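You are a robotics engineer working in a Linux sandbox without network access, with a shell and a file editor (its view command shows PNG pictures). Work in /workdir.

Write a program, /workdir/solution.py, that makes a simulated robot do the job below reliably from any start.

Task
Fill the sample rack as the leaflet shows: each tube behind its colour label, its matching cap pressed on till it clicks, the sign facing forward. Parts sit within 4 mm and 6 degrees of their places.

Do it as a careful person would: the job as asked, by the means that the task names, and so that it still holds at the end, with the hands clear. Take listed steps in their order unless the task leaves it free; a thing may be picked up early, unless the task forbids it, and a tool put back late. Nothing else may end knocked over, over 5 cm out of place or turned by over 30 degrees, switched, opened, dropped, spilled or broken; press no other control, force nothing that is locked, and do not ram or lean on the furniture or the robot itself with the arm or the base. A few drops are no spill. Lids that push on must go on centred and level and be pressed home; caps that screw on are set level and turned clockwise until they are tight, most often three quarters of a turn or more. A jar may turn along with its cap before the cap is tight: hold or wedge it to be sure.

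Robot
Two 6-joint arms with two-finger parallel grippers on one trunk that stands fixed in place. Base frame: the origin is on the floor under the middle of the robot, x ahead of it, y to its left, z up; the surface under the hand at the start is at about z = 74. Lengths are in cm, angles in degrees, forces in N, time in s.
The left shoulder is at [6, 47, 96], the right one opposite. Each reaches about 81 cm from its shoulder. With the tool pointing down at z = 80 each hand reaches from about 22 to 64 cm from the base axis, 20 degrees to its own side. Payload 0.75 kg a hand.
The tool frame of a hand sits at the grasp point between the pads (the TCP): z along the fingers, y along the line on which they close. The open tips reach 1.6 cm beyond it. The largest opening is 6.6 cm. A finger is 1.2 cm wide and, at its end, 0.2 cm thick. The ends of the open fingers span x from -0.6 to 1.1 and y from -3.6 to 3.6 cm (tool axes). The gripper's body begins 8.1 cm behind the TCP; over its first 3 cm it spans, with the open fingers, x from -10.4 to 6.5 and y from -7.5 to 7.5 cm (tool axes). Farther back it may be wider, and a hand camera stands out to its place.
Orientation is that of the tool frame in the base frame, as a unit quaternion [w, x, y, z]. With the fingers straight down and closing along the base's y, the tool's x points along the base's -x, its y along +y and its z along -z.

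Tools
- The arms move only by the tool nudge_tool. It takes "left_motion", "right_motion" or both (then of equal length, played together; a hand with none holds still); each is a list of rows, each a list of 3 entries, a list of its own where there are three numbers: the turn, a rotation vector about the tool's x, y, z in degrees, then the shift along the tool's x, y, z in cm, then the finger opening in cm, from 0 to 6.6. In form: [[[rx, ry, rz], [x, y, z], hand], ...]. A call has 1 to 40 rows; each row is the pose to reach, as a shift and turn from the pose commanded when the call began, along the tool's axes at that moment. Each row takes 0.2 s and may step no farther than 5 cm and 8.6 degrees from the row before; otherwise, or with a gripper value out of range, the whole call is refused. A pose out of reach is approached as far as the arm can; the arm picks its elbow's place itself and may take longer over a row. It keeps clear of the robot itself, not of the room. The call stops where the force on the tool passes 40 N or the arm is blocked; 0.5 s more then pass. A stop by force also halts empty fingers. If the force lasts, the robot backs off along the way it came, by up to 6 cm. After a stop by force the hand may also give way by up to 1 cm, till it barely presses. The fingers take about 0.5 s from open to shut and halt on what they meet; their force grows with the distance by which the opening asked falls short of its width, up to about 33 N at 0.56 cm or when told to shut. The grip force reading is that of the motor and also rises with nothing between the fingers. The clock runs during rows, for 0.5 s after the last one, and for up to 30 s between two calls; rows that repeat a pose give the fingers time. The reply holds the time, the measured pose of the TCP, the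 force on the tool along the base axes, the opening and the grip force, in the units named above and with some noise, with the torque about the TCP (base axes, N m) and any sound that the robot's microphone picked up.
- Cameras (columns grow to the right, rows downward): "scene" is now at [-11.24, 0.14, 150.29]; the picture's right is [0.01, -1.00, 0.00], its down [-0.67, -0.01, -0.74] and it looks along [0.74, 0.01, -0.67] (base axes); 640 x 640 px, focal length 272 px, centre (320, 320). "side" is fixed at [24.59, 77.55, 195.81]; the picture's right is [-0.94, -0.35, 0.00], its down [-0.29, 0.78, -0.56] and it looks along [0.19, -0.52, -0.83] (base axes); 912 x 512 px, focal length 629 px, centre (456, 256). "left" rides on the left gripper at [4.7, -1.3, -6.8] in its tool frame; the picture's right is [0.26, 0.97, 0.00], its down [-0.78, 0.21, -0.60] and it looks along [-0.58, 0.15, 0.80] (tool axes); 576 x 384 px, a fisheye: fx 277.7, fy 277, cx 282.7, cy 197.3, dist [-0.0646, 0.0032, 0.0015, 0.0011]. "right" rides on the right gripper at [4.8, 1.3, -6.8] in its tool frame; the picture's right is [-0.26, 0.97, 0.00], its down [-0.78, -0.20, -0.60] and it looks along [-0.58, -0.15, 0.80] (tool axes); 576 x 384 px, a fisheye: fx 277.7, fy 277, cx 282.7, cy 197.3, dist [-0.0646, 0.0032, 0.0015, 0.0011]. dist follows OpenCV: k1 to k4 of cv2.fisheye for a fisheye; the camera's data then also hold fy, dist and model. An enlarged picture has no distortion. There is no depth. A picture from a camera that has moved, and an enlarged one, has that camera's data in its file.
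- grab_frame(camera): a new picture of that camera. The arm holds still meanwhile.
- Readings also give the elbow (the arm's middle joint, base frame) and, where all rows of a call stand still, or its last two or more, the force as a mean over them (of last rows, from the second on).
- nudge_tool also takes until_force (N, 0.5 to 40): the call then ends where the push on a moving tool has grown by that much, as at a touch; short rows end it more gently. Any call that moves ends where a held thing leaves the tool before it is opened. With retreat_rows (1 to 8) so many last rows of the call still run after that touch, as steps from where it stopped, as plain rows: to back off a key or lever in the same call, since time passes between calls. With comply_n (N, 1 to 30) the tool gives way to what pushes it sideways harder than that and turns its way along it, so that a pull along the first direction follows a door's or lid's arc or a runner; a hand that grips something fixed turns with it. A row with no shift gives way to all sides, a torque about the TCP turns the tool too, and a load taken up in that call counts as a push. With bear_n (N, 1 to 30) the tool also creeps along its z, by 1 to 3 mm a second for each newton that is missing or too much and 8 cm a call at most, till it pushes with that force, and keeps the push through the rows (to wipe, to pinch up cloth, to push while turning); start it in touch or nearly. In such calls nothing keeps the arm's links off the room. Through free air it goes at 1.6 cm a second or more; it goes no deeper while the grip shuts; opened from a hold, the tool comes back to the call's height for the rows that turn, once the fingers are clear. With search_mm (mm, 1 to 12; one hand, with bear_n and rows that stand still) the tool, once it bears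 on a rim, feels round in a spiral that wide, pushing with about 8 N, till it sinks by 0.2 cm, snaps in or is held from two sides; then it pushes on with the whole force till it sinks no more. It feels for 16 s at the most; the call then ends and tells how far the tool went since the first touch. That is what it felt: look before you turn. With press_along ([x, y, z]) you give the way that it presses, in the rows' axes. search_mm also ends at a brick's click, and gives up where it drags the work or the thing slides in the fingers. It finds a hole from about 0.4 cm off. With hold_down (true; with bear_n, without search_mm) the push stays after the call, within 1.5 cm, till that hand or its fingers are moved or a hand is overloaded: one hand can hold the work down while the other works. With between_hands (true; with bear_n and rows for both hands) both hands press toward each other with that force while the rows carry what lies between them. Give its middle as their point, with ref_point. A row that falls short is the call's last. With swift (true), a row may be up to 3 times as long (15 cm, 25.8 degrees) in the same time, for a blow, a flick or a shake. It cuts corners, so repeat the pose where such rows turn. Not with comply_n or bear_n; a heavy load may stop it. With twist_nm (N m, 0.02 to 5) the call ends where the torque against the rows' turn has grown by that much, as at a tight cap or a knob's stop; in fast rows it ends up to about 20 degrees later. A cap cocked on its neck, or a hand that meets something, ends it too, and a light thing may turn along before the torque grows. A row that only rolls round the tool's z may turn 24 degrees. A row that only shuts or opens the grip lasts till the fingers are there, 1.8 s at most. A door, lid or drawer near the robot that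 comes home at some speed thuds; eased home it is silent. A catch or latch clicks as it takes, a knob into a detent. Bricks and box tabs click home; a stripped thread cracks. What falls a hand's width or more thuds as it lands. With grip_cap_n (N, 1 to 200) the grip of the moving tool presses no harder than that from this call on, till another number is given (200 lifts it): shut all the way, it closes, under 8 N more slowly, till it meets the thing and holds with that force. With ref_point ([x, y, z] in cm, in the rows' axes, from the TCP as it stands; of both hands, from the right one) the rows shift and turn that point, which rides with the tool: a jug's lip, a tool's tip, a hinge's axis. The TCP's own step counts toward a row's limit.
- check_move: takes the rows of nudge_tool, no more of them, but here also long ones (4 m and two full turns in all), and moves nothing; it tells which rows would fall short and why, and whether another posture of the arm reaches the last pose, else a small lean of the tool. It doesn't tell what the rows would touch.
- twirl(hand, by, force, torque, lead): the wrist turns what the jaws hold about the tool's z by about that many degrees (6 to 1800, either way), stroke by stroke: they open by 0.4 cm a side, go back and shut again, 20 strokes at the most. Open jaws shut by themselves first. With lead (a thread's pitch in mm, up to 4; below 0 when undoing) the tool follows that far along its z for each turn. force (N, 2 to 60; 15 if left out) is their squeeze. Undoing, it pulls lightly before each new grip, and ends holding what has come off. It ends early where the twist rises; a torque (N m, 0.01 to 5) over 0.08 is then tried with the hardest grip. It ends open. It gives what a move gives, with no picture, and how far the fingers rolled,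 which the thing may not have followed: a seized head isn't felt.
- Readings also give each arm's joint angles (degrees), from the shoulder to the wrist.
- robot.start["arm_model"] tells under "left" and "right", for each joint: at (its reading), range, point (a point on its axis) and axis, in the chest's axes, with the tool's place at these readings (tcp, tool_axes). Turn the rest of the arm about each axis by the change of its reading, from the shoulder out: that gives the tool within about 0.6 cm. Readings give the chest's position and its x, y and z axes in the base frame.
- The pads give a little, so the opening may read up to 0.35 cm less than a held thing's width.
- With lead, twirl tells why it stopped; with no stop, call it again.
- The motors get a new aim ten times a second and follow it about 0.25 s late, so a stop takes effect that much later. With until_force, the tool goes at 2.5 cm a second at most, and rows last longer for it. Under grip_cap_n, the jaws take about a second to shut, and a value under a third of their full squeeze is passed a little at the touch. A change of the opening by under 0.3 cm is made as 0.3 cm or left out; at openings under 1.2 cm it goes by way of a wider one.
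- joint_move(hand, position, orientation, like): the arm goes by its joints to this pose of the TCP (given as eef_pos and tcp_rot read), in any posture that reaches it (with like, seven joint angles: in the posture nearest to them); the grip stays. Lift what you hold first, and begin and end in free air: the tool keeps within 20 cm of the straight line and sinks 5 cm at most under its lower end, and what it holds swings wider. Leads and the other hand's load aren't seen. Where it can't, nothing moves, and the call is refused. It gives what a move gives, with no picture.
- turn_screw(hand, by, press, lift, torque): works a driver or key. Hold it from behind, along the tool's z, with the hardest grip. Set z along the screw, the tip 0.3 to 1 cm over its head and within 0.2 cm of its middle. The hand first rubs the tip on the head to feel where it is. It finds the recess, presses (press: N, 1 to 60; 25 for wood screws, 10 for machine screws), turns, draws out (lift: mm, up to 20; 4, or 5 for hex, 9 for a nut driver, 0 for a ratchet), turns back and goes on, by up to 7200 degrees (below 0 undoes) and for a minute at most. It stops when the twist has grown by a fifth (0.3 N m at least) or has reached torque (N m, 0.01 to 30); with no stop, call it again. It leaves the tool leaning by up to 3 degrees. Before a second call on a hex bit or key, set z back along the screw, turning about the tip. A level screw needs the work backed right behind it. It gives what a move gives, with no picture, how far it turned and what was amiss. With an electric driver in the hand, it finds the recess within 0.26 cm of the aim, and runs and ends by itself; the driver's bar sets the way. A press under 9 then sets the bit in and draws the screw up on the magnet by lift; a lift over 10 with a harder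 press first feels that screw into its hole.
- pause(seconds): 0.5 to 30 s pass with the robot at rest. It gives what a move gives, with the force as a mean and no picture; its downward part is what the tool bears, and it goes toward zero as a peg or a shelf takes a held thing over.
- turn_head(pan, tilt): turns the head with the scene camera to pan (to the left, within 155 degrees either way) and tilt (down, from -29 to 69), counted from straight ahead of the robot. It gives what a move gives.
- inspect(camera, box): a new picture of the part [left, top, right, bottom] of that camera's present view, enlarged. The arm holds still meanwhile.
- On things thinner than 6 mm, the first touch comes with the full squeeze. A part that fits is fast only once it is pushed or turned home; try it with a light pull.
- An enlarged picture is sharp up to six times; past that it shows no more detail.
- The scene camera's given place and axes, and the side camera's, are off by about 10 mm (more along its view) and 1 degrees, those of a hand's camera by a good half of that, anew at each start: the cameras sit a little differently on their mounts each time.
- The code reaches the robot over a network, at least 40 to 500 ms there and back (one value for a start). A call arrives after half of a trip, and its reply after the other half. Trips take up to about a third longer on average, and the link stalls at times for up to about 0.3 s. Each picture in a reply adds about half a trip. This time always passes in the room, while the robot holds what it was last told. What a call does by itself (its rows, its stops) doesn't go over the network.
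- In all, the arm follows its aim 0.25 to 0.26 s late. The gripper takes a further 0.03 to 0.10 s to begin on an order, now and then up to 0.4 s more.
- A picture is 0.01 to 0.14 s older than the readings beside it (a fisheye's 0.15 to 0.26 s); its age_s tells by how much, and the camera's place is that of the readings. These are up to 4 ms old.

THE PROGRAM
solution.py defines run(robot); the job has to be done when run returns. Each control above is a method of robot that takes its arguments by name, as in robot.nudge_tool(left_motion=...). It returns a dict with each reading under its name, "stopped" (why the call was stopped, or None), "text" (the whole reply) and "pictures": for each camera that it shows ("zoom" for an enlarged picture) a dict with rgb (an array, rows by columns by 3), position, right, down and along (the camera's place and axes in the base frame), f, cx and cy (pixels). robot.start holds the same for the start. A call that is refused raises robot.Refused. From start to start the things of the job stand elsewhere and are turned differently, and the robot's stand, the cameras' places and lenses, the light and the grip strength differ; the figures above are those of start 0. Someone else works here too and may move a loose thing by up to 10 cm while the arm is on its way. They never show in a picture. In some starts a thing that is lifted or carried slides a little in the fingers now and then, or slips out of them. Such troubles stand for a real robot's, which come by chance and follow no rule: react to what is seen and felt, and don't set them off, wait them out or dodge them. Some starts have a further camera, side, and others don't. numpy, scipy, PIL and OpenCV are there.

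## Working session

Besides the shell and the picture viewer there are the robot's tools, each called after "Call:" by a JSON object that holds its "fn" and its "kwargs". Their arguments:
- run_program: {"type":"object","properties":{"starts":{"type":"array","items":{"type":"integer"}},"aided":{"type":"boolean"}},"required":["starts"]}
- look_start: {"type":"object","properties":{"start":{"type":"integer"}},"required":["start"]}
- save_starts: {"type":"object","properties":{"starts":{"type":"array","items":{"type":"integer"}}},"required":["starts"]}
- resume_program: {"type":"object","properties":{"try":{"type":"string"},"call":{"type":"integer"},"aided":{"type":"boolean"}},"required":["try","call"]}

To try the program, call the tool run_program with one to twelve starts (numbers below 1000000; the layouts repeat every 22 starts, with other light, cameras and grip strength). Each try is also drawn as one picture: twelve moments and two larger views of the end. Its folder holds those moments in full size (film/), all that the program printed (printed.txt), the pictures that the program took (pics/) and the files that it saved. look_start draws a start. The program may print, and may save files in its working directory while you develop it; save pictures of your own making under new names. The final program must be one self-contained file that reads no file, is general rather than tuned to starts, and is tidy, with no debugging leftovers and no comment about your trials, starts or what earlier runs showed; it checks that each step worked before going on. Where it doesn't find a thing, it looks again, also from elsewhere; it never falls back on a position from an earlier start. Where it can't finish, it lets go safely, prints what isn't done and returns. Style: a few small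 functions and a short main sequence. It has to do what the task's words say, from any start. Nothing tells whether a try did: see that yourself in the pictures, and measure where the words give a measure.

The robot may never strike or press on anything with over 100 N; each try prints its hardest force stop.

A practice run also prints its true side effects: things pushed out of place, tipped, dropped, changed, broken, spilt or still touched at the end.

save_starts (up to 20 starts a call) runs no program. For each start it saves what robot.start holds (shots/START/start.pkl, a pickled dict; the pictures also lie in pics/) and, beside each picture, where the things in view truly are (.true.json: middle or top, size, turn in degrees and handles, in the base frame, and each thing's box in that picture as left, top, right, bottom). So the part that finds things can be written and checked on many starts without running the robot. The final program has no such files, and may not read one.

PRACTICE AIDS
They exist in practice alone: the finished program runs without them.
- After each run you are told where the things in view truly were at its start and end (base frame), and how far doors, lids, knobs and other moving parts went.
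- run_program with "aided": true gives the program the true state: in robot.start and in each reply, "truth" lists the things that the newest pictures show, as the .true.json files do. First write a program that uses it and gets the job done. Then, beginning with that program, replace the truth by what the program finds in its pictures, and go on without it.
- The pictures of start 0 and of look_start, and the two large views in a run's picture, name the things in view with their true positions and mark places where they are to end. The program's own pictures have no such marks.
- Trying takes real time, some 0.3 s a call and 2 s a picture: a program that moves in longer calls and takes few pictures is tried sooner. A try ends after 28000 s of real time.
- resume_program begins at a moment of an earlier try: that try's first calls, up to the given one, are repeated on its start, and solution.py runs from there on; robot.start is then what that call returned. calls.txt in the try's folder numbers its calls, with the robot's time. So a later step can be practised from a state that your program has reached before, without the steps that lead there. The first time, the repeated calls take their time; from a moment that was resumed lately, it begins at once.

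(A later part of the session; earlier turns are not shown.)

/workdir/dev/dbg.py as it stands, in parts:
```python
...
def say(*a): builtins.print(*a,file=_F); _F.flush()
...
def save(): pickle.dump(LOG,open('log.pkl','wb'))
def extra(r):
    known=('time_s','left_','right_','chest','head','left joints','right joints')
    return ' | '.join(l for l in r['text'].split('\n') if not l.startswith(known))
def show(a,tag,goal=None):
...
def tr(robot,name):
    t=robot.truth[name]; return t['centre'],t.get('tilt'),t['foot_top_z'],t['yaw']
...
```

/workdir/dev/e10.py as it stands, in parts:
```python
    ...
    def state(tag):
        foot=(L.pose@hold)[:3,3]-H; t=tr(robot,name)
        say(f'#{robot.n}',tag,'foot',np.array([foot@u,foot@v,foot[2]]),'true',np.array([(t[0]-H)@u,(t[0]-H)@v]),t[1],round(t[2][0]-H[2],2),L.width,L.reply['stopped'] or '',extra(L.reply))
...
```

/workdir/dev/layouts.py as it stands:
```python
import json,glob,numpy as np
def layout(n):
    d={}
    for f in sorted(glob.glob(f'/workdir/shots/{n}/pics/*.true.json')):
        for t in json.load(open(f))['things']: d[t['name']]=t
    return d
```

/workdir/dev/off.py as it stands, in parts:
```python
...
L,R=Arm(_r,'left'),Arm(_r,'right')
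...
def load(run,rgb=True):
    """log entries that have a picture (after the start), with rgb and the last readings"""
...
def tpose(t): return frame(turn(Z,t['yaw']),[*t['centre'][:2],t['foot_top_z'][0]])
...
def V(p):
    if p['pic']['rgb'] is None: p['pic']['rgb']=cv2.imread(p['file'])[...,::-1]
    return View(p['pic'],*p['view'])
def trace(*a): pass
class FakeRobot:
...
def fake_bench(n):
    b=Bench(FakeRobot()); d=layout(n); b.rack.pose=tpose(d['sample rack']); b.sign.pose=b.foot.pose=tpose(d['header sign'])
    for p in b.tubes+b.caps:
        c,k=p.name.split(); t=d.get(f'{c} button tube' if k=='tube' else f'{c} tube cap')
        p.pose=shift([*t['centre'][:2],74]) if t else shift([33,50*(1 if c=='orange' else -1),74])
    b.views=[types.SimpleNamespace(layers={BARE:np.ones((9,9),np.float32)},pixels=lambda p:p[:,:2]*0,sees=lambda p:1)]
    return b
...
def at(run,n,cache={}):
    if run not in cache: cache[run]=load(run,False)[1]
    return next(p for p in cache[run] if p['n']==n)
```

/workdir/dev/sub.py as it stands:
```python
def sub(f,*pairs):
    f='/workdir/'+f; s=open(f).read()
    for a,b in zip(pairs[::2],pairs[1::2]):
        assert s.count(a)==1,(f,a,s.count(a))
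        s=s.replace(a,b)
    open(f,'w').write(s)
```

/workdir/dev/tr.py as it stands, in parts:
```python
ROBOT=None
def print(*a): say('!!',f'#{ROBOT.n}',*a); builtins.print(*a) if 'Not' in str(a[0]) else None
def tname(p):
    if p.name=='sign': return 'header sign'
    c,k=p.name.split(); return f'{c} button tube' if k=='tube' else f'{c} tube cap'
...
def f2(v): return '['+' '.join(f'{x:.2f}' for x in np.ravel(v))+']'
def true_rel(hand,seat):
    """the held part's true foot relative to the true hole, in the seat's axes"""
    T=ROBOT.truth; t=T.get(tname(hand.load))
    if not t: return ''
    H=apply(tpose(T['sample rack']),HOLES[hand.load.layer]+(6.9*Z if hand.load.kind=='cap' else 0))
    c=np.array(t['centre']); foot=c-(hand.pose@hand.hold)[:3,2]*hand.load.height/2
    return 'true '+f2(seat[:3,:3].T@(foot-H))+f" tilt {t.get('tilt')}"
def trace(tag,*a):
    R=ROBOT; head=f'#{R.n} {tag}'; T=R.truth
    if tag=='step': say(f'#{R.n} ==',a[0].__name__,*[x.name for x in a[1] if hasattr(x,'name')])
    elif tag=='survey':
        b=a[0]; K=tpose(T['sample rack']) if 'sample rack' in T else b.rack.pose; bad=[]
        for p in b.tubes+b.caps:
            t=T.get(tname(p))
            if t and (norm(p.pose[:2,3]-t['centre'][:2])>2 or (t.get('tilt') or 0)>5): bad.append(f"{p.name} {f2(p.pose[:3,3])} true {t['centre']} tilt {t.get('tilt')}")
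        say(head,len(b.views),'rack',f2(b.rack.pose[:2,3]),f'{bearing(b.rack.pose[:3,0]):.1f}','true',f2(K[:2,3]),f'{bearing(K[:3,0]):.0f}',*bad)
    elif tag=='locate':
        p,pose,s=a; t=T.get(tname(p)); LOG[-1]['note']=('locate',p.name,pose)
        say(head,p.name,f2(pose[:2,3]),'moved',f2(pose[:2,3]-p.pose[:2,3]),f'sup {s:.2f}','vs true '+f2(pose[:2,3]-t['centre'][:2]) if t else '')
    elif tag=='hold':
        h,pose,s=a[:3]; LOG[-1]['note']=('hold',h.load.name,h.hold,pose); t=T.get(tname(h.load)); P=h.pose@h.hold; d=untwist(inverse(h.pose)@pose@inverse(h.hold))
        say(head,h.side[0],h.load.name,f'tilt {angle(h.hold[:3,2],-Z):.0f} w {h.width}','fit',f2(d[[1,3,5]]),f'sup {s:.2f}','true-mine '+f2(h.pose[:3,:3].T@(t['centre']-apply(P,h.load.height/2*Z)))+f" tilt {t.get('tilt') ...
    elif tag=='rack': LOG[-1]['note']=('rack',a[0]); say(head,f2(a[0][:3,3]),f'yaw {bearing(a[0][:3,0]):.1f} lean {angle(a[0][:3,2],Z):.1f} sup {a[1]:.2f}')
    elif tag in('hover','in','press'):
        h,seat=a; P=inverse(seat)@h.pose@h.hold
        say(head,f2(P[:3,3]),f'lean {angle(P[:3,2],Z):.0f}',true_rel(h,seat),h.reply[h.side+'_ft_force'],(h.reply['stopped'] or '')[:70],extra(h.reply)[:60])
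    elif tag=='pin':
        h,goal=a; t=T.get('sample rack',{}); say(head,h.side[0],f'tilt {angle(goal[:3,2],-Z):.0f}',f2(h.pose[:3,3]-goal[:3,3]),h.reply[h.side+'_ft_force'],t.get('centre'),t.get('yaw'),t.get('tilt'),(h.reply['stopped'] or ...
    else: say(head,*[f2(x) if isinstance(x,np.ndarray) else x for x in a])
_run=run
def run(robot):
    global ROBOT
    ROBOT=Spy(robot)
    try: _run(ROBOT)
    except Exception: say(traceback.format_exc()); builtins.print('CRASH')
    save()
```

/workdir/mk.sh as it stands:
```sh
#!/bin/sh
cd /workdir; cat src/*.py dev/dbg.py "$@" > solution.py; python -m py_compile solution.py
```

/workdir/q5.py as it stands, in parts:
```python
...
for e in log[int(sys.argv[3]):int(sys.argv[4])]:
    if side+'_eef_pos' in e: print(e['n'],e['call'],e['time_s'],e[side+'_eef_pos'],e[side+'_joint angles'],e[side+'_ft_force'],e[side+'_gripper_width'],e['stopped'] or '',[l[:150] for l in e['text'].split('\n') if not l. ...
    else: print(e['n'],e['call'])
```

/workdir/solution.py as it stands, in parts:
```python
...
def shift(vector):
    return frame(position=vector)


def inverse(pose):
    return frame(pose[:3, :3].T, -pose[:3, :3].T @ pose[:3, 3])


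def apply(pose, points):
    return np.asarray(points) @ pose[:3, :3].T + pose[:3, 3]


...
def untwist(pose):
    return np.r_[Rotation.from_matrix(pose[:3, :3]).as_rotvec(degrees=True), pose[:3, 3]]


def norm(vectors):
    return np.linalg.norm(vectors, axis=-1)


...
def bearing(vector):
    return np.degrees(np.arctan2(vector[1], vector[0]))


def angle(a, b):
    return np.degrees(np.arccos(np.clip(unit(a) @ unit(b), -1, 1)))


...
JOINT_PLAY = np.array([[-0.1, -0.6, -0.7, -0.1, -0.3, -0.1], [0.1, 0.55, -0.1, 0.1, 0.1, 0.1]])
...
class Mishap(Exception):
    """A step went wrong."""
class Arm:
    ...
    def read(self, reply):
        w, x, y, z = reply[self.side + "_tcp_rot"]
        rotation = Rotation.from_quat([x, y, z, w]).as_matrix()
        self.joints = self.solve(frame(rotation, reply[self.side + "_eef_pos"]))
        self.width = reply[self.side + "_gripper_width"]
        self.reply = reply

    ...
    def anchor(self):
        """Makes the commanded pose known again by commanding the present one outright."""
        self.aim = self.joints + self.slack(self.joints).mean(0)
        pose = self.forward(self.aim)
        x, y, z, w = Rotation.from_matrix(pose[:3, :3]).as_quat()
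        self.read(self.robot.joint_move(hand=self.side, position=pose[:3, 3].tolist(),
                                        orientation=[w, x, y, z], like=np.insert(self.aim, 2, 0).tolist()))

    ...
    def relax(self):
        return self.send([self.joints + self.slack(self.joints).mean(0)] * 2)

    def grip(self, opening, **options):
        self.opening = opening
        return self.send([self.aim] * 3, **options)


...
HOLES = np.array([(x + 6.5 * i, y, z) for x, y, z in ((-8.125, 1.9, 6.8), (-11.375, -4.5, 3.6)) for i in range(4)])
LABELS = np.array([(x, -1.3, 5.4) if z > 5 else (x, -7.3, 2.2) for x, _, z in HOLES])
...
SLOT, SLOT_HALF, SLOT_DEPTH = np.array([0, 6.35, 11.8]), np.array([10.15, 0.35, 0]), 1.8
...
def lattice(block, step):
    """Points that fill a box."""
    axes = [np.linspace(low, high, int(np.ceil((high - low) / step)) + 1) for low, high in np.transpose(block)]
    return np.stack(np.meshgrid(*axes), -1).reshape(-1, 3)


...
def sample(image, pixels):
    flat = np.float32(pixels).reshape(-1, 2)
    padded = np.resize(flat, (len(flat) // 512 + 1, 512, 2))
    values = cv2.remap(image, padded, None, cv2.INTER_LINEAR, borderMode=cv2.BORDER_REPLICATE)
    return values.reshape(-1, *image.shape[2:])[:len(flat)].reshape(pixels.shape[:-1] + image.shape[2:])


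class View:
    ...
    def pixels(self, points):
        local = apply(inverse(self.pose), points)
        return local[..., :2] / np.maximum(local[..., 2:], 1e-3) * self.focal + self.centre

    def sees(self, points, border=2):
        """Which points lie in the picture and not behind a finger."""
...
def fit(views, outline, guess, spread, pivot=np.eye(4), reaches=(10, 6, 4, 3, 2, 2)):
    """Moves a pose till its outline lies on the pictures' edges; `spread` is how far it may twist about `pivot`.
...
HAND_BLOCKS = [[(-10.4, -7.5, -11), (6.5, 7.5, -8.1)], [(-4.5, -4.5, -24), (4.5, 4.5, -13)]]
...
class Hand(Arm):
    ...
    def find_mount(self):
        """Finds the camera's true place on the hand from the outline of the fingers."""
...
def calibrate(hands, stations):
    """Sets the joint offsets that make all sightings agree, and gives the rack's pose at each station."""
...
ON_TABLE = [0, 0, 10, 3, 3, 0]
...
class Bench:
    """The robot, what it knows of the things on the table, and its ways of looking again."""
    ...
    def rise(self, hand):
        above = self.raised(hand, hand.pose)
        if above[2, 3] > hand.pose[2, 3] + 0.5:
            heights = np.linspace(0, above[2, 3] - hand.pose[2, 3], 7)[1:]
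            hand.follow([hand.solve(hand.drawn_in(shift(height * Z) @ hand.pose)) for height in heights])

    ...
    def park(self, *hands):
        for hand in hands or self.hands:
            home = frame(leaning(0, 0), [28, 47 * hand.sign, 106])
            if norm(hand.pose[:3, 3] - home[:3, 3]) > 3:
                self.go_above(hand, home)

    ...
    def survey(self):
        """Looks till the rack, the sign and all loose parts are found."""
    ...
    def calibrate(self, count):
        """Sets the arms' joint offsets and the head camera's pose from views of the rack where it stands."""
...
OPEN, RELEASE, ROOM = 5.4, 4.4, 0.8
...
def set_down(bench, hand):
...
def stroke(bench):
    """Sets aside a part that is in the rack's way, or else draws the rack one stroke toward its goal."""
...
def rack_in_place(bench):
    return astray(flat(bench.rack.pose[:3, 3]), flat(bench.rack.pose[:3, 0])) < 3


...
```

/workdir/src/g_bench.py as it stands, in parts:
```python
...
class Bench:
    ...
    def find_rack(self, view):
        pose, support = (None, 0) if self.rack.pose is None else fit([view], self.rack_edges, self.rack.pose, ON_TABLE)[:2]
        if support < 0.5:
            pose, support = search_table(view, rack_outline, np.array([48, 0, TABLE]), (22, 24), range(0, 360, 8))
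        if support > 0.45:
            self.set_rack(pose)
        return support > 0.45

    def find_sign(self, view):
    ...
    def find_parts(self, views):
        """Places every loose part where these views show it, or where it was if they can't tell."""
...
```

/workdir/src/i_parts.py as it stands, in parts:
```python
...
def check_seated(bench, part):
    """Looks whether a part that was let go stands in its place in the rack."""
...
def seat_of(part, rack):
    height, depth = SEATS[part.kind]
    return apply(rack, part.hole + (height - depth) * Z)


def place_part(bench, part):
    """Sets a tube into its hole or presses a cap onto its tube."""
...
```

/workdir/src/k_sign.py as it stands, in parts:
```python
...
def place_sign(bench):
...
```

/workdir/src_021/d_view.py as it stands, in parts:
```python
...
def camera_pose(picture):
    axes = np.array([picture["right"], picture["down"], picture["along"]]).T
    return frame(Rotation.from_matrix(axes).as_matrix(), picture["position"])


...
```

```bash
cd /workdir && cat > src/z_main.py <<'E'


# ---------------------------------------------------------------- the job

def recover(bench):
    """Sets down a tube or cap that is still held, and lifts the hands clear."""
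    for hand in bench.hands:
        hand.relax()
        if hand.load is bench.sign and 0.2 < hand.width < 0.8:
            bench.rise(hand)
            continue
        if hand.load and hand.width > 1:
            try:
                bench.rise(hand)
                set_down(bench, hand)
            except Mishap as trouble:
                print(trouble)
        hand.grip(max(hand.opening, RELEASE) if hand.load else hand.opening)
        hand.load = None
        bench.rise(hand)


def insist(bench, step, *arguments):
    """Does a step; after a mishap it starts that step anew."""
    for _ in range(6):
        try:
            trace('step', bench, step, arguments)
            return step(bench, *arguments)
        except Mishap as trouble:
            print(trouble)
            recover(bench)
    raise Mishap("gave up after repeated mishaps")


def prepare(bench):
    for hand in bench.hands:
        hand.anchor()
    bench.park()
    for hand in bench.hands:
        hand.find_mount()
    bench.calibrate(8)


def bring_rack(bench):
    for _ in range(40):
        bench.survey()
        trace('survey', bench)
        if rack_in_place(bench):
            return
        stroke(bench)
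    raise Mishap("the rack does not come within reach")


def add_part(bench, part):
    bring_rack(bench)
    place_part(bench, part)


def add_sign(bench):
    bench.survey()
    place_sign(bench)


def fill_rack(bench):
    """The leaflet's order: the back row's tubes, their caps, the front row's tubes, their caps, the sign."""
    for part in sorted(bench.tubes + bench.caps, key=lambda part: (-part.hole[1], part.kind == "cap", part.hole[0])):
        if not part.done:
            insist(bench, add_part, part)
    if not bench.sign.done:
        insist(bench, add_sign)
    bench.survey()
    for cap in bench.caps:
        check_seated(bench, cap)


def run(robot):
    bench = Bench(robot)
    try:
        insist(bench, prepare)
        insist(bench, bring_rack)
        insist(bench, Bench.calibrate, 6)
        insist(bench, Bench.read_labels)
        fill_rack(bench)
    except Mishap as trouble:
        print("Not finished:", trouble)
E
python - <<'E'
exec(open('/workdir/dev/sub.py').read())
sub('dev/tr.py','''    if tag=='step': say(f'#{R.n} ==',a[0].__name__,*[x.name for x in a[1] if hasattr(x,'name')])
''','''    if tag=='step':
        LOG[-1]['state']=dump(a[0]); save()
        say(f'#{R.n} ==',a[1].__name__,*[x.name for x in a[2] if hasattr(x,'name')],'play',*[f2((h.play-JOINT_PLAY)[:,1:3]) for h in a[0].hands])
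    elif tag=='seated':
        p,pose,s=a; LOG[-1]['note']=('seated',p.name,pose); t=T.get(tname(p)); say(head,p.name,f2((pose-p.pose)[:3,3]),f'sup {s:.2f}',t and (t['centre'],t.get('tilt')))
    elif tag=='sign':
        pose,s=a; LOG[-1]['note']=('sign',pose); t=T.get('header sign',{}); say(head,f2(apply(pose,4.75*Z)),f'yaw {bearing(pose[:3,0]):.1f} lean {angle(pose[:3,2],Z):.1f} sup {s:.2f}',t.get('centre'),t.get('yaw'),t.get('tilt'))
    elif tag in('tip','stood','regrip'):
        h,goal=a; t=T.get('header sign',{}); say(head,f2(h.pose[:3,3]-goal[:3,3]) if tag=='tip' else f2((h.pose@h.hold)[:3,3]-goal[:3,3]),h.reply[h.side+'_ft_force'],'w',h.width,t.get('centre'),t.get('yaw'),t.get('tilt'),(h.reply['stopped'] or '')[:70],extra(h.reply)[:60])
    elif tag=='signhold':
        h=a[0]; G=inverse(h.hold); say(head,f2(G[:3,3]),f'lean {angle(G[:3,2],-Z):.1f}')
    elif tag in('hover','in') and a[0].load.name=='sign':
        h,seat=a; seat=seat@shift([10*h.sign,.25,0]); P=inverse(seat)@h.pose@h.hold; t=T.get('header sign',{}); k=T.get('sample rack',{})
        say(head,f2(untwist(P)),'true',f2(apply(inverse(tpose(k)),t['centre'])-SLOT-2.95*Z) if t and k else '',t.get('tilt'),t.get('yaw'),k.get('centre'),k.get('yaw'),h.reply[h.side+'_ft_force'],(h.reply['stopped'] or '')[:70],extra(h.reply)[:60])
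''','''HOLES[hand.load.layer]+(6.9*Z if hand.load.kind=='cap' else 0))''','''hand.load.hole+(5.8 if hand.load.kind=='cap' else -2.6)*Z)''',
'''_run=run
''','''def dump(b):
    cp=lambda o,*no:pickle.loads(pickle.dumps({k:v for k,v in vars(o).items() if k not in no}))
    return dict(hands=[{**cp(h,'robot','load','reply','body'),'load':h.load and h.load.name} for h in b.hands],head={**cp(b.head,'robot','whole'),'whole':{**b.head.whole,'rgb':[0]*640}},
        things=[cp(t) for t in [b.rack,b.sign,b.foot,*b.tubes,*b.caps]],rest=cp(b,'hands','head','rack','sign','foot','tubes','caps','views','robot'))
def restore(robot,S):
    b=Bench.__new__(Bench); vars(b).update(S['rest']); b.views=[]; b.robot=robot
    def mk(c,d):
        o=c.__new__(c); vars(o).update(d); return o
    th=[mk(Part if 'kind' in d else Thing,d) for d in S['things']]; b.rack,b.sign,b.foot=th[:3]; b.tubes,b.caps=th[3:11],th[11:]
    b.head=mk(Head,{**S['head'],'robot':robot}); b.hands=[mk(Hand,{**d,'robot':robot}) for d in S['hands']]
    for h in b.hands:
        h.load=next((t for t in th if t.name==h.load),None); h.body=np.vstack([lattice(k,2.2) for k in HAND_BLOCKS+[h.nominal_mount[:3,3]+np.outer([-1.7,1.7],X+Y+Z)]])
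        h.reply={'stopped':None,'text':''}
    return b
STATE=None
def resumed(robot):
    try: fill_rack(restore(robot,STATE))
    except Mishap as e: print('Not finished:',e)
_run=run
''','''    try: _run(ROBOT)''','''    try: (resumed if STATE else _run)(ROBOT)''')
sub('dev/dbg.py',"'left joints','right joints')\n    return","'left joints','right joints','stops so')\n    return")
E
cat > res.py <<'E'
"""python res.py RUN CALL [extra.py]: builds a solution.py that goes on from that step"""
import sys,pickle,os,base64,zlib
log=pickle.load(open(f'/workdir/runs/{sys.argv[1]}/log.pkl','rb'))
S=next(e['state'] for e in log if e['n']==int(sys.argv[2]) and 'state' in e)
open('/tmp/state.py','w').write(f"import base64,zlib\nSTATE=pickle.loads(zlib.decompress(base64.b64decode({base64.b64encode(zlib.compress(pickle.dumps(S)))!r})))\n")
os.system('/workdir/mk.sh dev/tr.py /tmp/state.py '+' '.join(sys.argv[3:]))
E
cat > q8.py <<'E'
exec(open('dev/off.py').read())
for run,n0,ns in (('021_start7',138,(161,189,217,241,276,310,341,510,533,565,605,705,815)),('021_start11',None,()),('021_start0',None,())):
    log,P=load(run,False); b=fake_bench(int(run[9:]))
    sc=[p for p in P if p['camera']=='scene' and p['view'] is not None]
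    for p in sc[-40::8] if not ns else [at(run,139)]:
        v=V(p); b.rack.pose=tpose(p['truth']['sample rack']); b.rack.pose=fit([v],rack_outline,b.rack.pose,ON_TABLE)[0]
        sw=apply(b.rack.pose, LABELS[:, None] + lattice([(-0.8, 0, 0.3), (0.8, 0, 0.7)], 0.4))
        S=np.array([(sample(l,v.pixels(sw))*v.sees(sw)).mean(1) for l in v.layers[:8]]); print(run,p['n'],p['box'],np.diag(S),(S-np.diag(np.diag(S))).max().round(2))
    if ns:
      for t in b.tubes+b.caps: t.hole=HOLES[t.layer]
      order=b.tubes[:4]+b.caps[:4]+b.tubes[4:]+b.caps[4:]
      for n in ns:
        p=next(q for q in sc if q['n']>=n); v=V(p); out=[]
        b.rack.pose=fit([v],rack_outline,tpose(p['truth']['sample rack']),ON_TABLE)[0]
        for Q in order:
            pose=shift(seat_of(Q,b.rack.pose)); q,s,_=fit([v],Q.outline,pose,[0,0,0,.3,.3,.3],reaches=(5,3,2,2),grain=2); out.append(f'{s*10:.0f}/{norm((q-pose)[:3,3])*10:.0f}')
        print(p['n'],*out)
E
python q8.py
```

```text
021_start7 139 [218, 234, 422, 438] [1.   1.   0.83 1.   0.96 1.   1.   1.  ] 0.04
162 6/0 0/0 2/2 0/0 2/4 0/0 1/2 0/0 0/0 0/0 0/0 0/0 0/0 0/0 0/0 0/0
190 6/0 7/1 2/0 0/0 0/0 2/4 1/2 0/0 0/0 0/0 0/0 0/0 0/0 0/0 0/0 0/0
218 6/0 7/1 6/3 0/0 2/4 2/5 3/3 0/0 0/0 0/0 0/0 0/0 0/0 0/0 0/0 0/0
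242 6/0 6/1 6/2 6/1 2/3 2/5 3/3 2/3 0/0 0/0 0/0 0/0 0/0 0/0 0/0 0/0
277 4/5 6/1 7/3 6/1 9/1 1/0 2/1 2/3 0/0 0/0 0/0 0/0 0/0 0/0 0/0 0/0
311 4/5 3/6 8/2 6/1 9/1 9/0 4/2 2/3 0/0 0/0 0/0 0/0 0/0 0/0 0/0 0/0
342 4/5 4/6 4/1 6/1 9/1 8/0 8/2 1/3 0/0 0/0 0/0 0/0 0/0 0/0 0/0 0/0
511 4/6 3/5 5/1 4/6 9/1 9/0 7/2 9/1 7/1 7/1 6/1 0/0 2/4 2/4 1/0 0/0
534 5/7 3/6 5/1 4/6 9/1 8/0 6/2 9/1 7/1 7/1 6/1 7/1 2/3 2/4 0/0 2/3
566 5/7 3/5 3/1 4/7 9/0 8/0 8/2 9/1 5/3 7/1 6/1 7/1 9/1 2/4 1/2 2/3
606 4/5 3/5 5/1 3/6 9/0 8/0 7/1 9/1 5/3 4/7 5/1 7/1 9/1 9/1 2/4 2/3
706 5/7 4/3 5/1 4/6 9/1 8/0 6/2 9/1 5/3 4/7 4/7 7/1 9/1 9/1 10/0 2/3
815 4/5 3/5 4/0 4/7 9/0 8/0 6/2 9/1 5/3 5/8 4/7 4/7 9/1 9/1 10/0 9/1
021_start11 284 [314, 239, 505, 429] [0.   1.   0.74 1.   0.   0.   1.   1.  ] 0.0
021_start11 355 [135, 239, 326, 430] [1.   1.   0.   0.   0.99 1.   0.   0.  ] 0.02
021_start11 431 [225, 239, 415, 430] [1.   1.   0.77 1.   1.   1.   1.   1.  ] 0.02
021_start11 492 [314, 239, 505, 429] [0.   1.   0.74 1.   0.   0.   1.   1.  ] 0.0
021_start11 509 [135, 239, 326, 430] [1.   1.   0.   0.   0.99 1.   0.   0.  ] 0.01
021_start0 163 [127, 228, 324, 425] [1.   1.   0.94 1.   0.98 1.   1.   1.  ] 0.03
021_start0 221 [220, 228, 417, 425] [1.   1.   0.95 1.   0.98 1.   1.   1.  ] 0.03
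021_start0 263 [312, 228, 509, 425] [0.   1.   0.69 0.88 0.   0.   1.   1.  ] 0.0
021_start0 310 [313, 229, 510, 425] [0.   1.   0.73 0.92 0.   0.   1.   1.  ] 0.0
021_start0 354 [128, 229, 325, 425] [1.   1.   0.   0.   0.97 1.   0.   0.  ] 0.02
```

```bash
cd /workdir && cat > q9.py <<'E'
exec(open('dev/off.py').read())
def tname(p):
    c,k=p.name.split(); return f'{c} button tube' if k=='tube' else f'{c} tube cap'
for run in sorted(glob.glob('runs/019*')+glob.glob('runs/020*')+glob.glob('runs/021*')):
    log,P=load(run.split('/')[1],False); n=int(run.split('start')[1]); T=layout(n)
    sc=[p for p in P if p['camera']=='scene' and p['view'] is not None][2:5]
    b=Bench(FakeRobot()); vs=[V(p) for p in sc]; t=time.time(); r=b.find_rack(vs[0]); t1=time.time(); s=b.find_sign(vs[1]); t2=time.time(); b.find_parts(vs[1:])
    bad=[(p.name,round(p.score,2)) for p in b.tubes+b.caps if p.pose is None or p.score<.6 or tname(p) in T and norm(p.pose[:2,3]-T[tname(p)]['centre'][:2])>1.8]
    print(run[5:],r,s,s and norm(b.sign.pose[:2,3]-T['header sign']['centre'][:2]).round(1),f'{t1-t:.1f}s {t2-t1:.1f}s',bad,b.tubes[4].score.round(2),b.caps[4].score.round(2))
E
python q9.py; ./mk.sh dev/tr.py
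```

```text
Traceback (most recent call last):
  File "/workdir/q9.py", line 7, in <module>
    b=Bench(FakeRobot()); vs=[V(p) for p in sc]; t=time.time(); r=b.find_rack(vs[0]); t1=time.time(); s=b.find_sign(vs[1]); t2=time.time(); b.find_parts(vs[1:])
                                                                              ~~^^^
IndexError: list index out of range
```

```bash
cd /workdir && python - <<'E'
exec(open('dev/off.py').read())
for run in ('019_start0','020_start1','021_start7'):
    log,P=load(run,False); print([(p['n'],p['camera'],p['view'] is not None) for p in P if p['camera']=='scene'][:9])
E
```

```text
[(6, 'scene', False), (7, 'scene', False), (8, 'scene', False), (9, 'scene', False)]
[(2, 'scene', False), (13, 'scene', True), (48, 'scene', True), (49, 'scene', True), (50, 'scene', True), (51, 'scene', True), (52, 'scene', True), (53, 'scene', True), (54, 'scene', True)]
[(2, 'scene', False), (13, 'scene', True), (48, 'scene', True), (49, 'scene', True), (50, 'scene', True), (51, 'scene', True), (70, 'scene', True), (71, 'scene', True), (72, 'scene', True)]
```

```bash
cd /workdir && python - <<'E'
exec(open('dev/sub.py').read())
sub('q9.py',"""    sc=[p for p in P if p['camera']=='scene' and p['view'] is not None][2:5]
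""","""    sc=[p for p in P if p['camera']=='scene' and p['call']=='inspect']; sc=sc[-3:] if '019' in run else sc[2:5]
    for p in sc: p['view']=p['view'] or (camera_pose(p['pic']),None,None,0)
""")
E
python q9.py
```

```text
019_start0 True False False 2.6s 0.6s [('green tube', np.float32(1.0)), ('pink tube', np.float32(2.0)), ('orange tube', np.float32(0.6)), ('purple tube', np.float32(2.0)), ('black tube', np.float32(0.42)), ('red tube', np.float32(2.0)), ('blue tube', np.float32(1.0)), ('yellow tube', np.float32(2.0)), ('green cap', np.float32(1.62)), ('pink cap', np.float32(0.4)), ('orange cap', np.float32(0.38)), ('black cap', np.float32(1.72)), ('red cap', np.float32(0.0)), ('blue cap', np.float32(1.39)), ('yellow cap', np.float32(0.36))] 0.42 1.72
019_start1 True False False 2.7s 0.6s [('green tube', np.float32(1.0)), ('pink tube', np.float32(1.18)), ('purple tube', np.float32(2.0)), ('black tube', np.float32(0.4)), ('red tube', np.float32(2.0)), ('yellow tube', np.float32(2.0)), ('black cap', np.float32(1.6)), ('red cap', np.float32(0.49)), ('blue cap', np.float32(1.0))] 0.4 1.6
019_start10 True False False 2.8s 0.7s [('green tube', np.float32(0.0)), ('pink tube', np.float32(1.6)), ('purple tube', np.float32(2.0)), ('black tube', np.float32(0.39)), ('blue tube', np.float32(0.8)), ('yellow tube', np.float32(2.0)), ('green cap', np.float32(1.98)), ('pink cap', np.float32(0.0)), ('orange cap', np.float32(0.06)), ('red cap', np.float32(0.28)), ('blue cap', np.float32(1.2)), ('yellow cap', np.float32(0.96))] 0.39 1.52
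019_start13 True False False 2.6s 0.6s [('pink tube', np.float32(1.0)), ('black tube', np.float32(0.25)), ('red tube', np.float32(2.0)), ('yellow tube', np.float32(2.0)), ('black cap', np.float32(1.77)), ('red cap', np.float32(0.84)), ('blue cap', np.float32(0.99))] 0.25 1.77
019_start16 True False False 2.5s 0.6s [('green tube', np.float32(1.0)), ('pink tube', np.float32(1.6)), ('orange tube', np.float32(1.0)), ('purple tube', np.float32(2.0)), ('black tube', np.float32(0.15)), ('red tube', np.float32(2.0)), ('yellow tube', np.float32(2.0)), ('green cap', np.float32(2.0)), ('pink cap', np.float32(0.94)), ('black cap', np.float32(2.0)), ('blue cap', np.float32(2.0))] 0.15 2.0
019_start17 True False False 2.7s 0.6s [('green tube', np.float32(1.0)), ('pink tube', np.float32(1.0)), ('orange tube', np.float32(1.0)), ('purple tube', np.float32(1.0)), ('black tube', np.float32(1.0)), ('red tube', np.float32(2.0)), ('blue tube', np.float32(1.0)), ('yellow tube', np.float32(1.8)), ('green cap', np.float32(1.93)), ('pink cap', np.float32(1.0)), ('black cap', np.float32(0.94)), ('red cap', np.float32(0.93)), ('blue cap', np.float32(1.0)), ('yellow cap', np.float32(1.0))] 1.0 0.94
019_start20 True False False 2.7s 0.6s [('green tube', np.float32(0.28)), ('pink tube', np.float32(1.9)), ('purple tube', np.float32(2.0)), ('black tube', np.float32(0.39)), ('red tube', np.float32(2.0)), ('yellow tube', np.float32(2.0)), ('orange cap', np.float32(0.16)), ('black cap', np.float32(1.51)), ('blue cap', np.float32(1.0))] 0.39 1.51
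019_start4 True False False 2.7s 0.6s [('green tube', np.float32(0.2)), ('black tube', np.float32(0.47)), ('yellow tube', np.float32(2.0)), ('pink cap', np.float32(0.31)), ('orange cap', np.float32(0.52)), ('yellow cap', np.float32(0.81))] 0.47 1.93
019_start5 True False False 2.7s 0.6s [] 0.85 1.0
019_start9 True False False 2.7s 0.6s [('green tube', np.float32(0.8)), ('orange tube', np.float32(0.8)), ('black tube', np.float32(0.13)), ('blue tube', np.float32(1.0)), ('green cap', np.float32(0.8)), ('pink cap', np.float32(1.0)), ('red cap', np.float32(0.95)), ('yellow cap', np.float32(0.97))] 0.13 1.99
020_start1 True True 1.2 3.6s 0.6s [('green tube', np.float32(0.59))] 0.96 0.9
020_start14 True True 0.3 3.5s 0.6s [] 0.99 0.98
020_start2 True True 0.7 3.3s 0.5s [] 0.97 0.95
020_start3 True True 0.3 3.4s 0.6s [] 0.95 0.92
020_start6 True True 0.4 3.6s 0.6s [] 0.99 1.0
020_start8 True True 0.2 3.5s 0.6s [('blue tube', np.float32(0.54))] 0.93 0.78
021_start0 True True 0.6 3.3s 0.5s [('yellow cap', np.float32(0.28))] 0.98 0.77
021_start11 True True 1.2 3.4s 0.6s [] 0.99 1.0
021_start7 True True 0.4 3.4s 0.5s [] 0.98 0.84
```

Call:
{"fn": "run_program", "kwargs": {"starts": [0,11,16,5], "aided": true}}

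```text
start 0: the program ran to its end; ended at 410 s after 280 calls; force stops 0; side effects: none; picture: runs/022_start0/film.png
truly, at the start (base frame, cm): sample rack middle [62.7, 12.1, 79.9], turned -89.0 degrees; black button tube middle [54.6, 50.3, 78.8], turned -45.0 degrees; red button tube middle [58.9, -15.2, 78.8], turned -67.0 degrees; blue button tube middle [43.3, 25.5, 78.8], turned -112.0 degrees; yellow button tube middle [61.2, -24.4, 78.8], turned -121.0 degrees; green button tube middle [61.0, 32.2, 78.8], turned -62.0 degrees; pink button tube middle [50.3, -30.8, 78.8], turned -87.0 degrees; orange button tube middle [50.6, 18.1, 78.8], turned -106.0 degrees; purple button tube middle [51.7, -20.2, 78.8], turned -67.0 degrees; header sign middle [69.6, 41.2, 79.2], turned -59.0 degrees; black tube cap middle [33.7, -10.8, 75.0], turned 140.0 degrees; red tube cap middle [53.0, 39.3, 75.0], turned -5.0 degrees; blue tube cap middle [54.1, -36.6, 75.0], turned -163.0 degrees; yellow tube cap middle [49.8, 28.9, 75.0], turned -116.0 degrees; green tube cap middle [44.4, -10.3, 75.0], turned -124.0 degrees; pink tube cap middle [37.5, 32.1, 75.0], turned -45.0 degrees
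truly, at the end (base frame, cm): sample rack middle [51.5, 10.3, 79.9], turned -93.0 degrees; black button tube middle [54.6, 50.3, 78.8], turned -45.0 degrees; red button tube middle [58.9, -15.2, 78.8], turned -67.0 degrees; blue button tube middle [30.1, 27.1, 78.8], turned -91.0 degrees; yellow button tube middle [61.2, -24.4, 78.8], turned -121.0 degrees; green button tube middle [61.0, 32.2, 78.8], turned -62.0 degrees; pink button tube middle [50.3, -30.8, 78.8], turned -87.0 degrees; orange button tube middle [43.7, 37.4, 78.8], turned -96.0 degrees; purple button tube middle [51.7, -20.2, 78.8], turned -67.0 degrees; header sign middle [69.6, 41.2, 79.2], turned -59.0 degrees; black tube cap middle [41.7, -43.2, 75.0], turned 90.0 degrees; red tube cap middle [53.0, 39.3, 75.0], turned -5.0 degrees; blue tube cap middle [54.1, -36.6, 75.0], turned -163.0 degrees; yellow tube cap middle [45.1, 51.3, 75.0], turned -56.0 degrees; green tube cap middle [35.9, -30.8, 75.0], turned 156.0 degrees; pink tube cap middle [37.5, 32.1, 75.0], turned -45.0 degrees
Not finished: gave up after repeated mishaps

start 11: the program ran to its end; ended at 1320 s after 724 calls; force stops 0; side effects: none; picture: runs/022_start11/film.png
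truly, at the start (base frame, cm): sample rack middle [56.2, -1.5, 79.9], turned -92.0 degrees; black button tube middle [63.2, 43.3, 78.8], turned -76.0 degrees; red button tube middle [57.3, -20.4, 78.8], turned -95.0 degrees; blue button tube middle [52.6, 26.6, 78.8], turned -88.0 degrees; yellow button tube middle [58.3, -33.3, 78.8], turned -83.0 degrees; green button tube middle [52.1, 37.8, 78.8], turned -121.0 degrees; pink button tube middle [54.6, -37.8, 78.8], turned -3.0 degrees; orange button tube middle [55.8, 21.9, 78.8], turned -104.0 degrees; purple button tube middle [51.7, -27.4, 78.8], turned -110.0 degrees; header sign middle [62.0, 29.5, 79.2], turned -89.0 degrees; black tube cap middle [33.2, -18.6, 75.0], turned 107.0 degrees; red tube cap middle [40.1, 32.4, 75.0], turned -48.0 degrees; blue tube cap middle [35.3, -39.5, 75.0], turned -145.0 degrees; yellow tube cap middle [41.5, 17.8, 75.0], turned -104.0 degrees; green tube cap middle [39.6, -16.2, 75.0], turned 67.0 degrees; pink tube cap middle [34.8, 23.6, 75.0], turned 131.0 degrees
truly, at the end (base frame, cm): sample rack middle [36.5, 0.5, 79.9], turned -90.0 degrees; black button tube middle [63.2, 43.3, 78.8], turned -76.0 degrees; red button tube middle [45.7, -48.3, 78.8], turned -165.0 degrees; blue button tube middle [52.6, 26.6, 78.8], turned -88.0 degrees; yellow button tube middle [58.3, -33.3, 78.8], turned -83.0 degrees; green button tube middle [38.1, 8.9, 83.1], turned -124.0 degrees; pink button tube middle [39.4, 4.9, 83.3], turned 13.0 degrees; orange button tube middle [38.4, -4.3, 83.0], turned -92.0 degrees; purple button tube middle [38.3, -11.0, 83.0], turned -100.0 degrees; header sign middle [62.0, 29.5, 79.2], turned -89.0 degrees; black tube cap middle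 [41.5, -26.8, 75.0], turned 97.0 degrees; red tube cap middle [40.1, 32.4, 75.0], turned -48.0 degrees; blue tube cap middle [35.3, -39.5, 75.0], turned -145.0 degrees; yellow tube cap middle [43.7, 48.2, 75.0], turned -53.0 degrees; green tube cap middle [47.3, -37.2, 75.0], turned 3.0 degrees; pink tube cap middle [34.8, 23.6, 75.0], turned 131.0 degrees
Not finished: gave up after repeated mishaps

start 16: the program ran to its end; ended at 1885 s after 1063 calls; force stops 1, the hardest at 40 N; side effects: none; picture: runs/022_start16/film.png
truly, at the start (base frame, cm): sample rack middle [55.0, -5.9, 79.9], turned 5.0 degrees; black button tube middle [51.1, 41.9, 78.8], turned 155.0 degrees; red button tube middle [59.2, -23.5, 78.8], turned -122.0 degrees; blue button tube middle [37.6, 19.1, 78.8], turned 133.0 degrees; yellow button tube middle [62.1, -29.4, 78.8], turned -95.0 degrees; green button tube middle [55.8, 30.7, 78.8], turned -114.0 degrees; pink button tube middle [63.9, -37.9, 78.8], turned -80.0 degrees; orange button tube middle [44.4, 13.7, 78.8], turned -92.0 degrees; purple button tube middle [64.6, -22.2, 78.8], turned -104.0 degrees; header sign middle [75.6, 18.1, 79.2], turned -103.0 degrees; black tube cap middle [51.8, -26.4, 75.0], turned 95.0 degrees; red tube cap middle [55.2, 20.0, 75.0], turned 28.0 degrees; blue tube cap middle [32.6, -28.8, 75.0], turned 152.0 degrees; yellow tube cap middle [56.1, 8.8, 75.0], turned -127.0 degrees; green tube cap middle [33.0, -12.2, 75.0], turned 56.0 degrees; pink tube cap middle [36.7, 24.3, 75.0], turned -88.0 degrees
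truly, at the end (base frame, cm): sample rack middle [37.5, -0.6, 79.9], turned -89.0 degrees; black button tube middle [32.8, 10.7, 79.8], turned 157.0 degrees; red button tube middle [32.9, 4.1, 79.8], turned -78.0 degrees; blue button tube middle [33.1, -2.3, 79.8], turned 170.0 degrees; yellow button tube middle [33.1, -8.8, 79.8], turned -86.0 degrees; green button tube middle [39.3, 7.5, 83.0], turned -103.0 degrees; pink button tube middle [39.4, 1.1, 83.0], turned -62.0 degrees; orange button tube middle [39.5, -5.4, 83.0], turned -153.0 degrees; purple button tube middle [39.7, -12.0, 83.0], turned -114.0 degrees; header sign middle [43.8, -0.3, 88.7], turned -89.0 degrees; black tube cap middle [32.8, 10.7, 84.4], turned -156.0 degrees; red tube cap middle [32.9, 4.1, 84.4], turned 133.0 degrees; blue tube cap middle [33.1, -2.3, 84.4], turned 123.0 degrees; yellow tube cap middle [33.1, -8.8, 84.4], turned -173.0 degrees; green tube cap middle [39.3, 7.5, 87.6], turned 150.0 degrees; pink tube cap middle [39.4, 1.1, 87.6], turned -152.0 degrees

start 5: the program ran to its end; ended at 602 s after 419 calls; force stops 0; side effects: none; picture: runs/022_start5/film.png
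truly, at the start (base frame, cm): sample rack middle [61.9, -10.8, 79.9], turned -101.0 degrees; black button tube middle [58.2, 34.7, 78.8], turned -61.0 degrees; red button tube middle [64.0, -34.2, 78.8], turned -90.0 degrees; blue button tube middle [52.4, 18.9, 78.8], turned -94.0 degrees; yellow button tube middle [62.4, -44.9, 78.8], turned -54.0 degrees; green button tube middle [57.3, 27.6, 78.8], turned -112.0 degrees; pink button tube middle [61.7, -54.8, 78.8], turned -108.0 degrees; orange button tube middle [46.4, 5.8, 78.8], turned -98.0 degrees; purple button tube middle [54.1, -37.0, 78.8], turned -56.0 degrees; header sign middle [64.0, 15.3, 79.2], turned -51.0 degrees; black tube cap middle [48.4, -37.1, 75.0], turned 105.0 degrees; red tube cap middle [37.5, 23.5, 75.0], turned -23.0 degrees; blue tube cap middle [36.1, -48.4, 75.0], turned 153.0 degrees; yellow tube cap middle [32.6, 1.2, 75.0], turned -59.0 degrees; green tube cap middle [47.2, -25.5, 75.0], turned 71.0 degrees; pink tube cap middle [47.4, 20.5, 75.0], turned -97.0 degrees
truly, at the end (base frame, cm): sample rack middle [35.0, -1.0, 79.9], turned -90.0 degrees; black button tube middle [58.2, 34.7, 78.8], turned -61.0 degrees; red button tube middle [64.0, -34.2, 78.8], turned -90.0 degrees; blue button tube middle [52.4, 18.9, 78.8], turned -94.0 degrees; yellow button tube middle [62.4, -44.9, 78.8], turned -54.0 degrees; green button tube middle [36.9, 7.1, 83.0], turned -52.0 degrees; pink button tube middle [36.8, 0.6, 83.0], turned -68.0 degrees; orange button tube middle [34.2, 41.3, 78.8], turned 25.0 degrees; purple button tube middle [54.1, -37.0, 78.8], turned -56.0 degrees; header sign middle [64.0, 15.3, 79.2], turned -51.0 degrees; black tube cap middle [48.4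, -37.1, 75.0], turned 105.0 degrees; red tube cap middle [37.5, 23.5, 75.0], turned -23.0 degrees; blue tube cap middle [36.1, -48.4, 75.0], turned 153.0 degrees; yellow tube cap middle [48.8, 43.5, 75.0], turned 32.0 degrees; green tube cap middle [48.7, -50.9, 75.0], turned 1.0 degrees; pink tube cap middle [47.4, 20.5, 75.0], turned -97.0 degrees
Not finished: gave up after repeated mishaps
```

```bash
cd /workdir; for n in 0 5 11 16; do echo "--- $n"; grep -E '^!!|Traceback' runs/022_start$n/out.txt | cut -c1-150 | head -30; done
```

```text
--- 0
!! #163 the rack is not where it was
!! #199 the fingers missed the rack's hole
!! #218 the fingers missed the rack's hole
!! #237 the fingers missed the rack's hole
!! #256 the fingers missed the rack's hole
!! #275 the fingers missed the rack's hole
!! #280 Not finished: gave up after repeated mishaps
--- 5
!! #97 the yellow cap is not where it was
!! #285 there is no room to set the orange tube down
!! #309 there is no room to set the orange tube down
!! #333 there is no room to set the orange tube down
!! #359 there is no room to set the orange tube down
!! #383 there is no room to set the orange tube down
!! #407 there is no room to set the orange tube down
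!! #419 Not finished: gave up after repeated mishaps
--- 11
!! #303 there is no room to set the orange tube down
!! #403 the green cap does not go home
!! #466 the green cap does not go home
!! #522 the green cap does not go home
!! #586 the green cap does not go home
!! #651 the green cap does not go home
!! #711 the green cap does not go home
!! #724 Not finished: gave up after repeated mishaps
--- 16
!! #101 the yellow cap is not where it was
!! #663 the black cap does not go home
!! #743 the black cap does not go home
!! #849 the red cap does not go home
```

```bash
cd /workdir && sed -n '/== add_sign/,$p' runs/022_start16/out.txt | cut -c1-190 | head -70
```

```text
#1015 == add_sign play [0.55 -0.15 -0.32 0.03] [0.70 0.18 0.37 0.09]
#1018 tipping left -3 0 35 56
#1021 sign [75.33 18.38 78.97] yaw -102.4 lean 0.3 sup 1.00 [75.6, 18.1, 79.2] -103.0 0
#1022 tip [-0.10 -0.07 -0.84] [10.9, -5.4, -8.4] w 6.6 [75.6, 18.1, 79.2] -103.0 0  
#1023 tip [-0.17 0.17 -0.02] [-15.7, 8.8, 4.8] w 6.6 [75.6, 18.1, 79.2] -103.0 0  
#1024 tip [-0.35 -0.11 -0.81] [16.0, -7.5, -6.6] w 4.79 [73.9, 18.4, 79.6] -103.0 19  
#1025 tip [-0.18 0.22 -0.81] [-3.2, 0.0, -6.3] w 3.2 [73.0, 18.6, 79.6] -103.0 29  
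#1026 tip [0.01 0.22 -0.15] [0.5, 0.1, -4.4] w 1.8 [71.8, 18.9, 79.5] -103.0 41  
#1027 tip [-0.01 0.10 -0.02] [-21.9, 9.6, 2.3] w 0.37 [71.6, 18.8, 79.6] -102.0 35  
#1028 tip [-0.17 0.16 -0.87] [22.7, -8.4, -4.6] w 0.37 [70.1, 19.2, 80.8] -102.0 35  
#1032 sign [42.01 33.69 83.43] yaw -89.6 lean 1.0 sup 0.78 [41.9, 33.5, 83.4] -90.0 1
#1034 stood [0.07 0.02 -0.05] [-0.3, 0.1, 9.3] w 0.37 [42.0, 33.8, 78.7] -90.0 0  
#1038 regrip [-0.09 -0.00 -0.17] [-4.3, -0.2, 2.4] w 0.37 [41.9, 33.8, 78.7] -90.0 0  
#1043 rack [37.65 -0.33 73.91] yaw -88.8 lean 0.4 sup 0.76
#1043 rack [37.67 -0.43 74.00] yaw -88.9 lean 0.3 sup 0.94
#1043 sign [44.01 -0.02 94.26] yaw -89.0 lean 0.3 sup 0.80 [43.9, -0.3, 94.5] -89.0 0
#1043 signhold [-1.23 0.00 8.47] lean 24.5
#1045 hover [14.12 -4.79 -0.78 0.72 0.24 3.70] true [0.09 -1.05 3.65] 15 -90.0 [37.5, -0.6, 79.9] -89.0 [2.2, -2.1, 4.0]  
#1046 in [0.06 -0.02 -0.20 -0.04 -0.05 0.06] true [-0.19 -0.15 0.15] 1 -89.0 [37.5, -0.6, 79.9] -89.0 [-8.3, 6.9, -1.5]  
#1047 rack [37.66 -0.43 74.02] yaw -89.0 lean 0.2 sup 0.91
#1047 sign [43.93 0.01 88.53] yaw -88.8 lean 0.6 sup 0.77 [43.7, -0.3, 88.9] -89.0 1
#1047 miss [0.00 -0.20 -0.00 -0.12 -0.00 -0.16]
#1050 rack [37.67 -0.43 74.02] yaw -89.0 lean 0.2 sup 0.91
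#1050 sign [43.93 -0.01 88.50] yaw -88.8 lean 0.3 sup 0.80 [43.8, -0.3, 88.7] -89.0 0
#1050 miss [0.00 0.17 0.00 -0.12 0.00 -0.19]
#1056 seated green cap [0.08 -0.07 0.05] sup 0.87 ([39.3, 7.5, 87.6], 0)
#1057 seated pink cap [0.05 0.00 0.05] sup 0.83 ([39.4, 1.1, 87.6], 0)
#1058 seated orange cap [0.08 -0.03 0.10] sup 0.76 None
#1059 seated purple cap [0.04 -0.05 0.01] sup 0.89 None
#1060 seated black cap [0.02 -0.02 -0.01] sup 0.97 ([32.8, 10.7, 84.4], 0)
#1061 seated red cap [0.02 -0.10 0.04] sup 0.86 ([32.9, 4.1, 84.4], 0)
#1062 seated blue cap [0.00 -0.02 -0.00] sup 1.00 ([33.1, -2.3, 84.4], 0)
#1063 seated yellow cap [0.00 -0.03 0.04] sup 0.80 ([33.1, -8.8, 84.4], 0)
```

```bash
cd /workdir && sed -n '/^#15[0-9] /,/^#237/p' runs/022_start0/out.txt | cut -c1-170 | head -50; echo; sed -n '/^#37[0-9] /,/^#403/p' runs/022_start11/out.txt | cut -c1-150 | head -40
```

```text
#151 hold l yellow cap tilt 4 w 3.04 fit [-0.33 0.01 -0.01] sup 0.90 true-mine [-0.95 -0.23 0.26] tilt 0 vs 0
#160 survey 3 rack [62.10 12.39] -88.1 true [62.70 12.10] -89
#163 rack [62.43 12.15 74.04] yaw -88.8 lean 0.0 sup 0.08
!! #163 the rack is not where it was
#168 == bring_rack play [0.46 -0.12 -0.05 -0.10] [0.31 0.04 -0.22 0.32]
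#173 survey 3 rack [52.15 10.88] -89.2 true [53.00 10.80] -90
#176 rack [52.03 10.87 73.98] yaw -88.8 lean 0.0 sup 0.92
#178 pin l tilt 16 [-0.04 -0.13 0.07] [2.0, -2.6, 4.1] [53.0, 10.8, 79.9] -90.0 0 
#179 pin l tilt 16 [0.86 0.37 -0.05] [16.4, -13.2, 5.8] [53.0, 10.8, 79.9] -90.0 0 
#180 pin l tilt 16 [1.33 0.94 -0.01] [23.4, -12.2, 1.4] [52.7, 10.8, 79.9] -91.0 0 
#181 pin l tilt 16 [0.90 1.16 0.05] [24.9, -7.9, 4.1] [51.8, 10.4, 79.9] -93.0 0 
#182 pin l tilt 16 [1.76 1.60 0.07] [26.9, 2.2, 6.6] [51.8, 10.4, 79.9] -93.0 0 
#189 survey 3 rack [50.71 10.36] -92.8 true [51.50 10.30] -93
#192 rack [50.79 10.30 74.02] yaw -92.4 lean 0.2 sup 0.82
#199 pin l tilt 16 [0.26 -1.02 1.62] [1.9, -2.3, 4.4] [51.5, 10.3, 79.9] -93.0 0 
!! #199 the fingers missed the rack's hole
#204 == bring_rack play [0.70 0.32 -0.05 -0.06] [0.31 0.04 -0.22 0.32]
#208 survey 3 rack [50.78 10.38] -92.7 true [51.50 10.30] -93
#211 rack [50.77 10.34 74.00] yaw -92.4 lean 0.3 sup 0.84
#218 pin l tilt 16 [0.12 -1.05 1.56] [2.1, -2.9, 5.1] [51.5, 10.3, 79.9] -93.0 0 
!! #218 the fingers missed the rack's hole
#223 == bring_rack play [0.70 0.33 -0.05 0.04] [0.31 0.04 -0.22 0.32]
#227 survey 3 rack [50.78 10.38] -92.7 true [51.50 10.30] -93
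#230 rack [50.77 10.30 73.97] yaw -92.4 lean 0.3 sup 0.83
#237 pin l tilt 16 [0.09 -0.96 1.53] [-8.3, 6.7, 4.0] [51.5, 10.3, 79.9] -93.0 0 

#371 locate green cap [34.95 -51.66] moved [0.00 0.02] sup 1.00 vs true [0.15 -0.06]
#375 hold r green cap tilt 30 w 3.05 fit [-0.92 0.15 -0.08] sup 0.91 true-mine [0.09 0.14 -0.13] tilt 0 vs 0
#379 hold r green cap tilt 29 w 3.02 fit [0.48 0.02 0.03] sup 0.88 true-mine [0.28 0.61 -0.37] tilt 2 vs 1
#379 rack [37.07 0.26 73.85] yaw -90.9 lean 0.2 sup 0.91
#381 hover [-0.02 0.39 2.00] lean 12 true [-0.11 0.36 2.07] tilt 12 [2.1, 4.3, 5.2]  
#382 in [0.26 0.34 1.04] lean 1 true [0.16 0.26 1.15] tilt 1 [-8.9, -16.8, 3.2]  
#386 hold r green cap tilt 30 w 3.02 fit [0.48 0.01 -0.00] sup 0.88 true-mine [0.24 0.58 -0.45] tilt 1 vs 1
#386 rack [37.07 0.24 73.87] yaw -90.9 lean 0.1 sup 0.92
#388 hover [0.00 0.37 2.01] lean 12 true [-0.19 0.30 2.17] tilt 12 [2.4, 3.6, 5.4]  
#389 in [0.32 0.38 0.97] lean 1 true [0.17 0.26 1.05] tilt 3 [-5.0, -5.8, 5.3]  
#393 hold r green cap tilt 30 w 3.02 fit [-0.37 0.01 -0.04] sup 0.82 true-mine [0.12 0.67 -0.35] tilt 1 vs 1
#393 rack [37.11 0.27 73.85] yaw -90.9 lean 0.1 sup 0.96
#395 hover [-0.03 0.45 1.98] lean 12 true [-0.32 0.31 2.07] tilt 12 [1.4, 2.8, 3.7]  
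#396 in [0.25 -0.03 0.99] lean 1 true [-0.03 -0.15 1.05] tilt 7 [3.1, 4.6, 9.7]  
#400 hold r green cap tilt 30 w 3.0 fit [-0.99 0.03 -0.03] sup 0.87 true-mine [0.23 0.69 -0.45] tilt 5 vs 1
#400 rack [37.09 0.26 73.84] yaw -91.0 lean 0.2 sup 0.93
#402 hover [-0.07 -0.48 2.02] lean 12 true [0.12 -0.61 2.07] tilt 14 [2.2, 3.0, 3.5]  
#403 in [0.25 -0.04 1.20] lean 1 true [0.34 -0.11 1.25] tilt 1 [2.7, 4.9, 10.1]  
```

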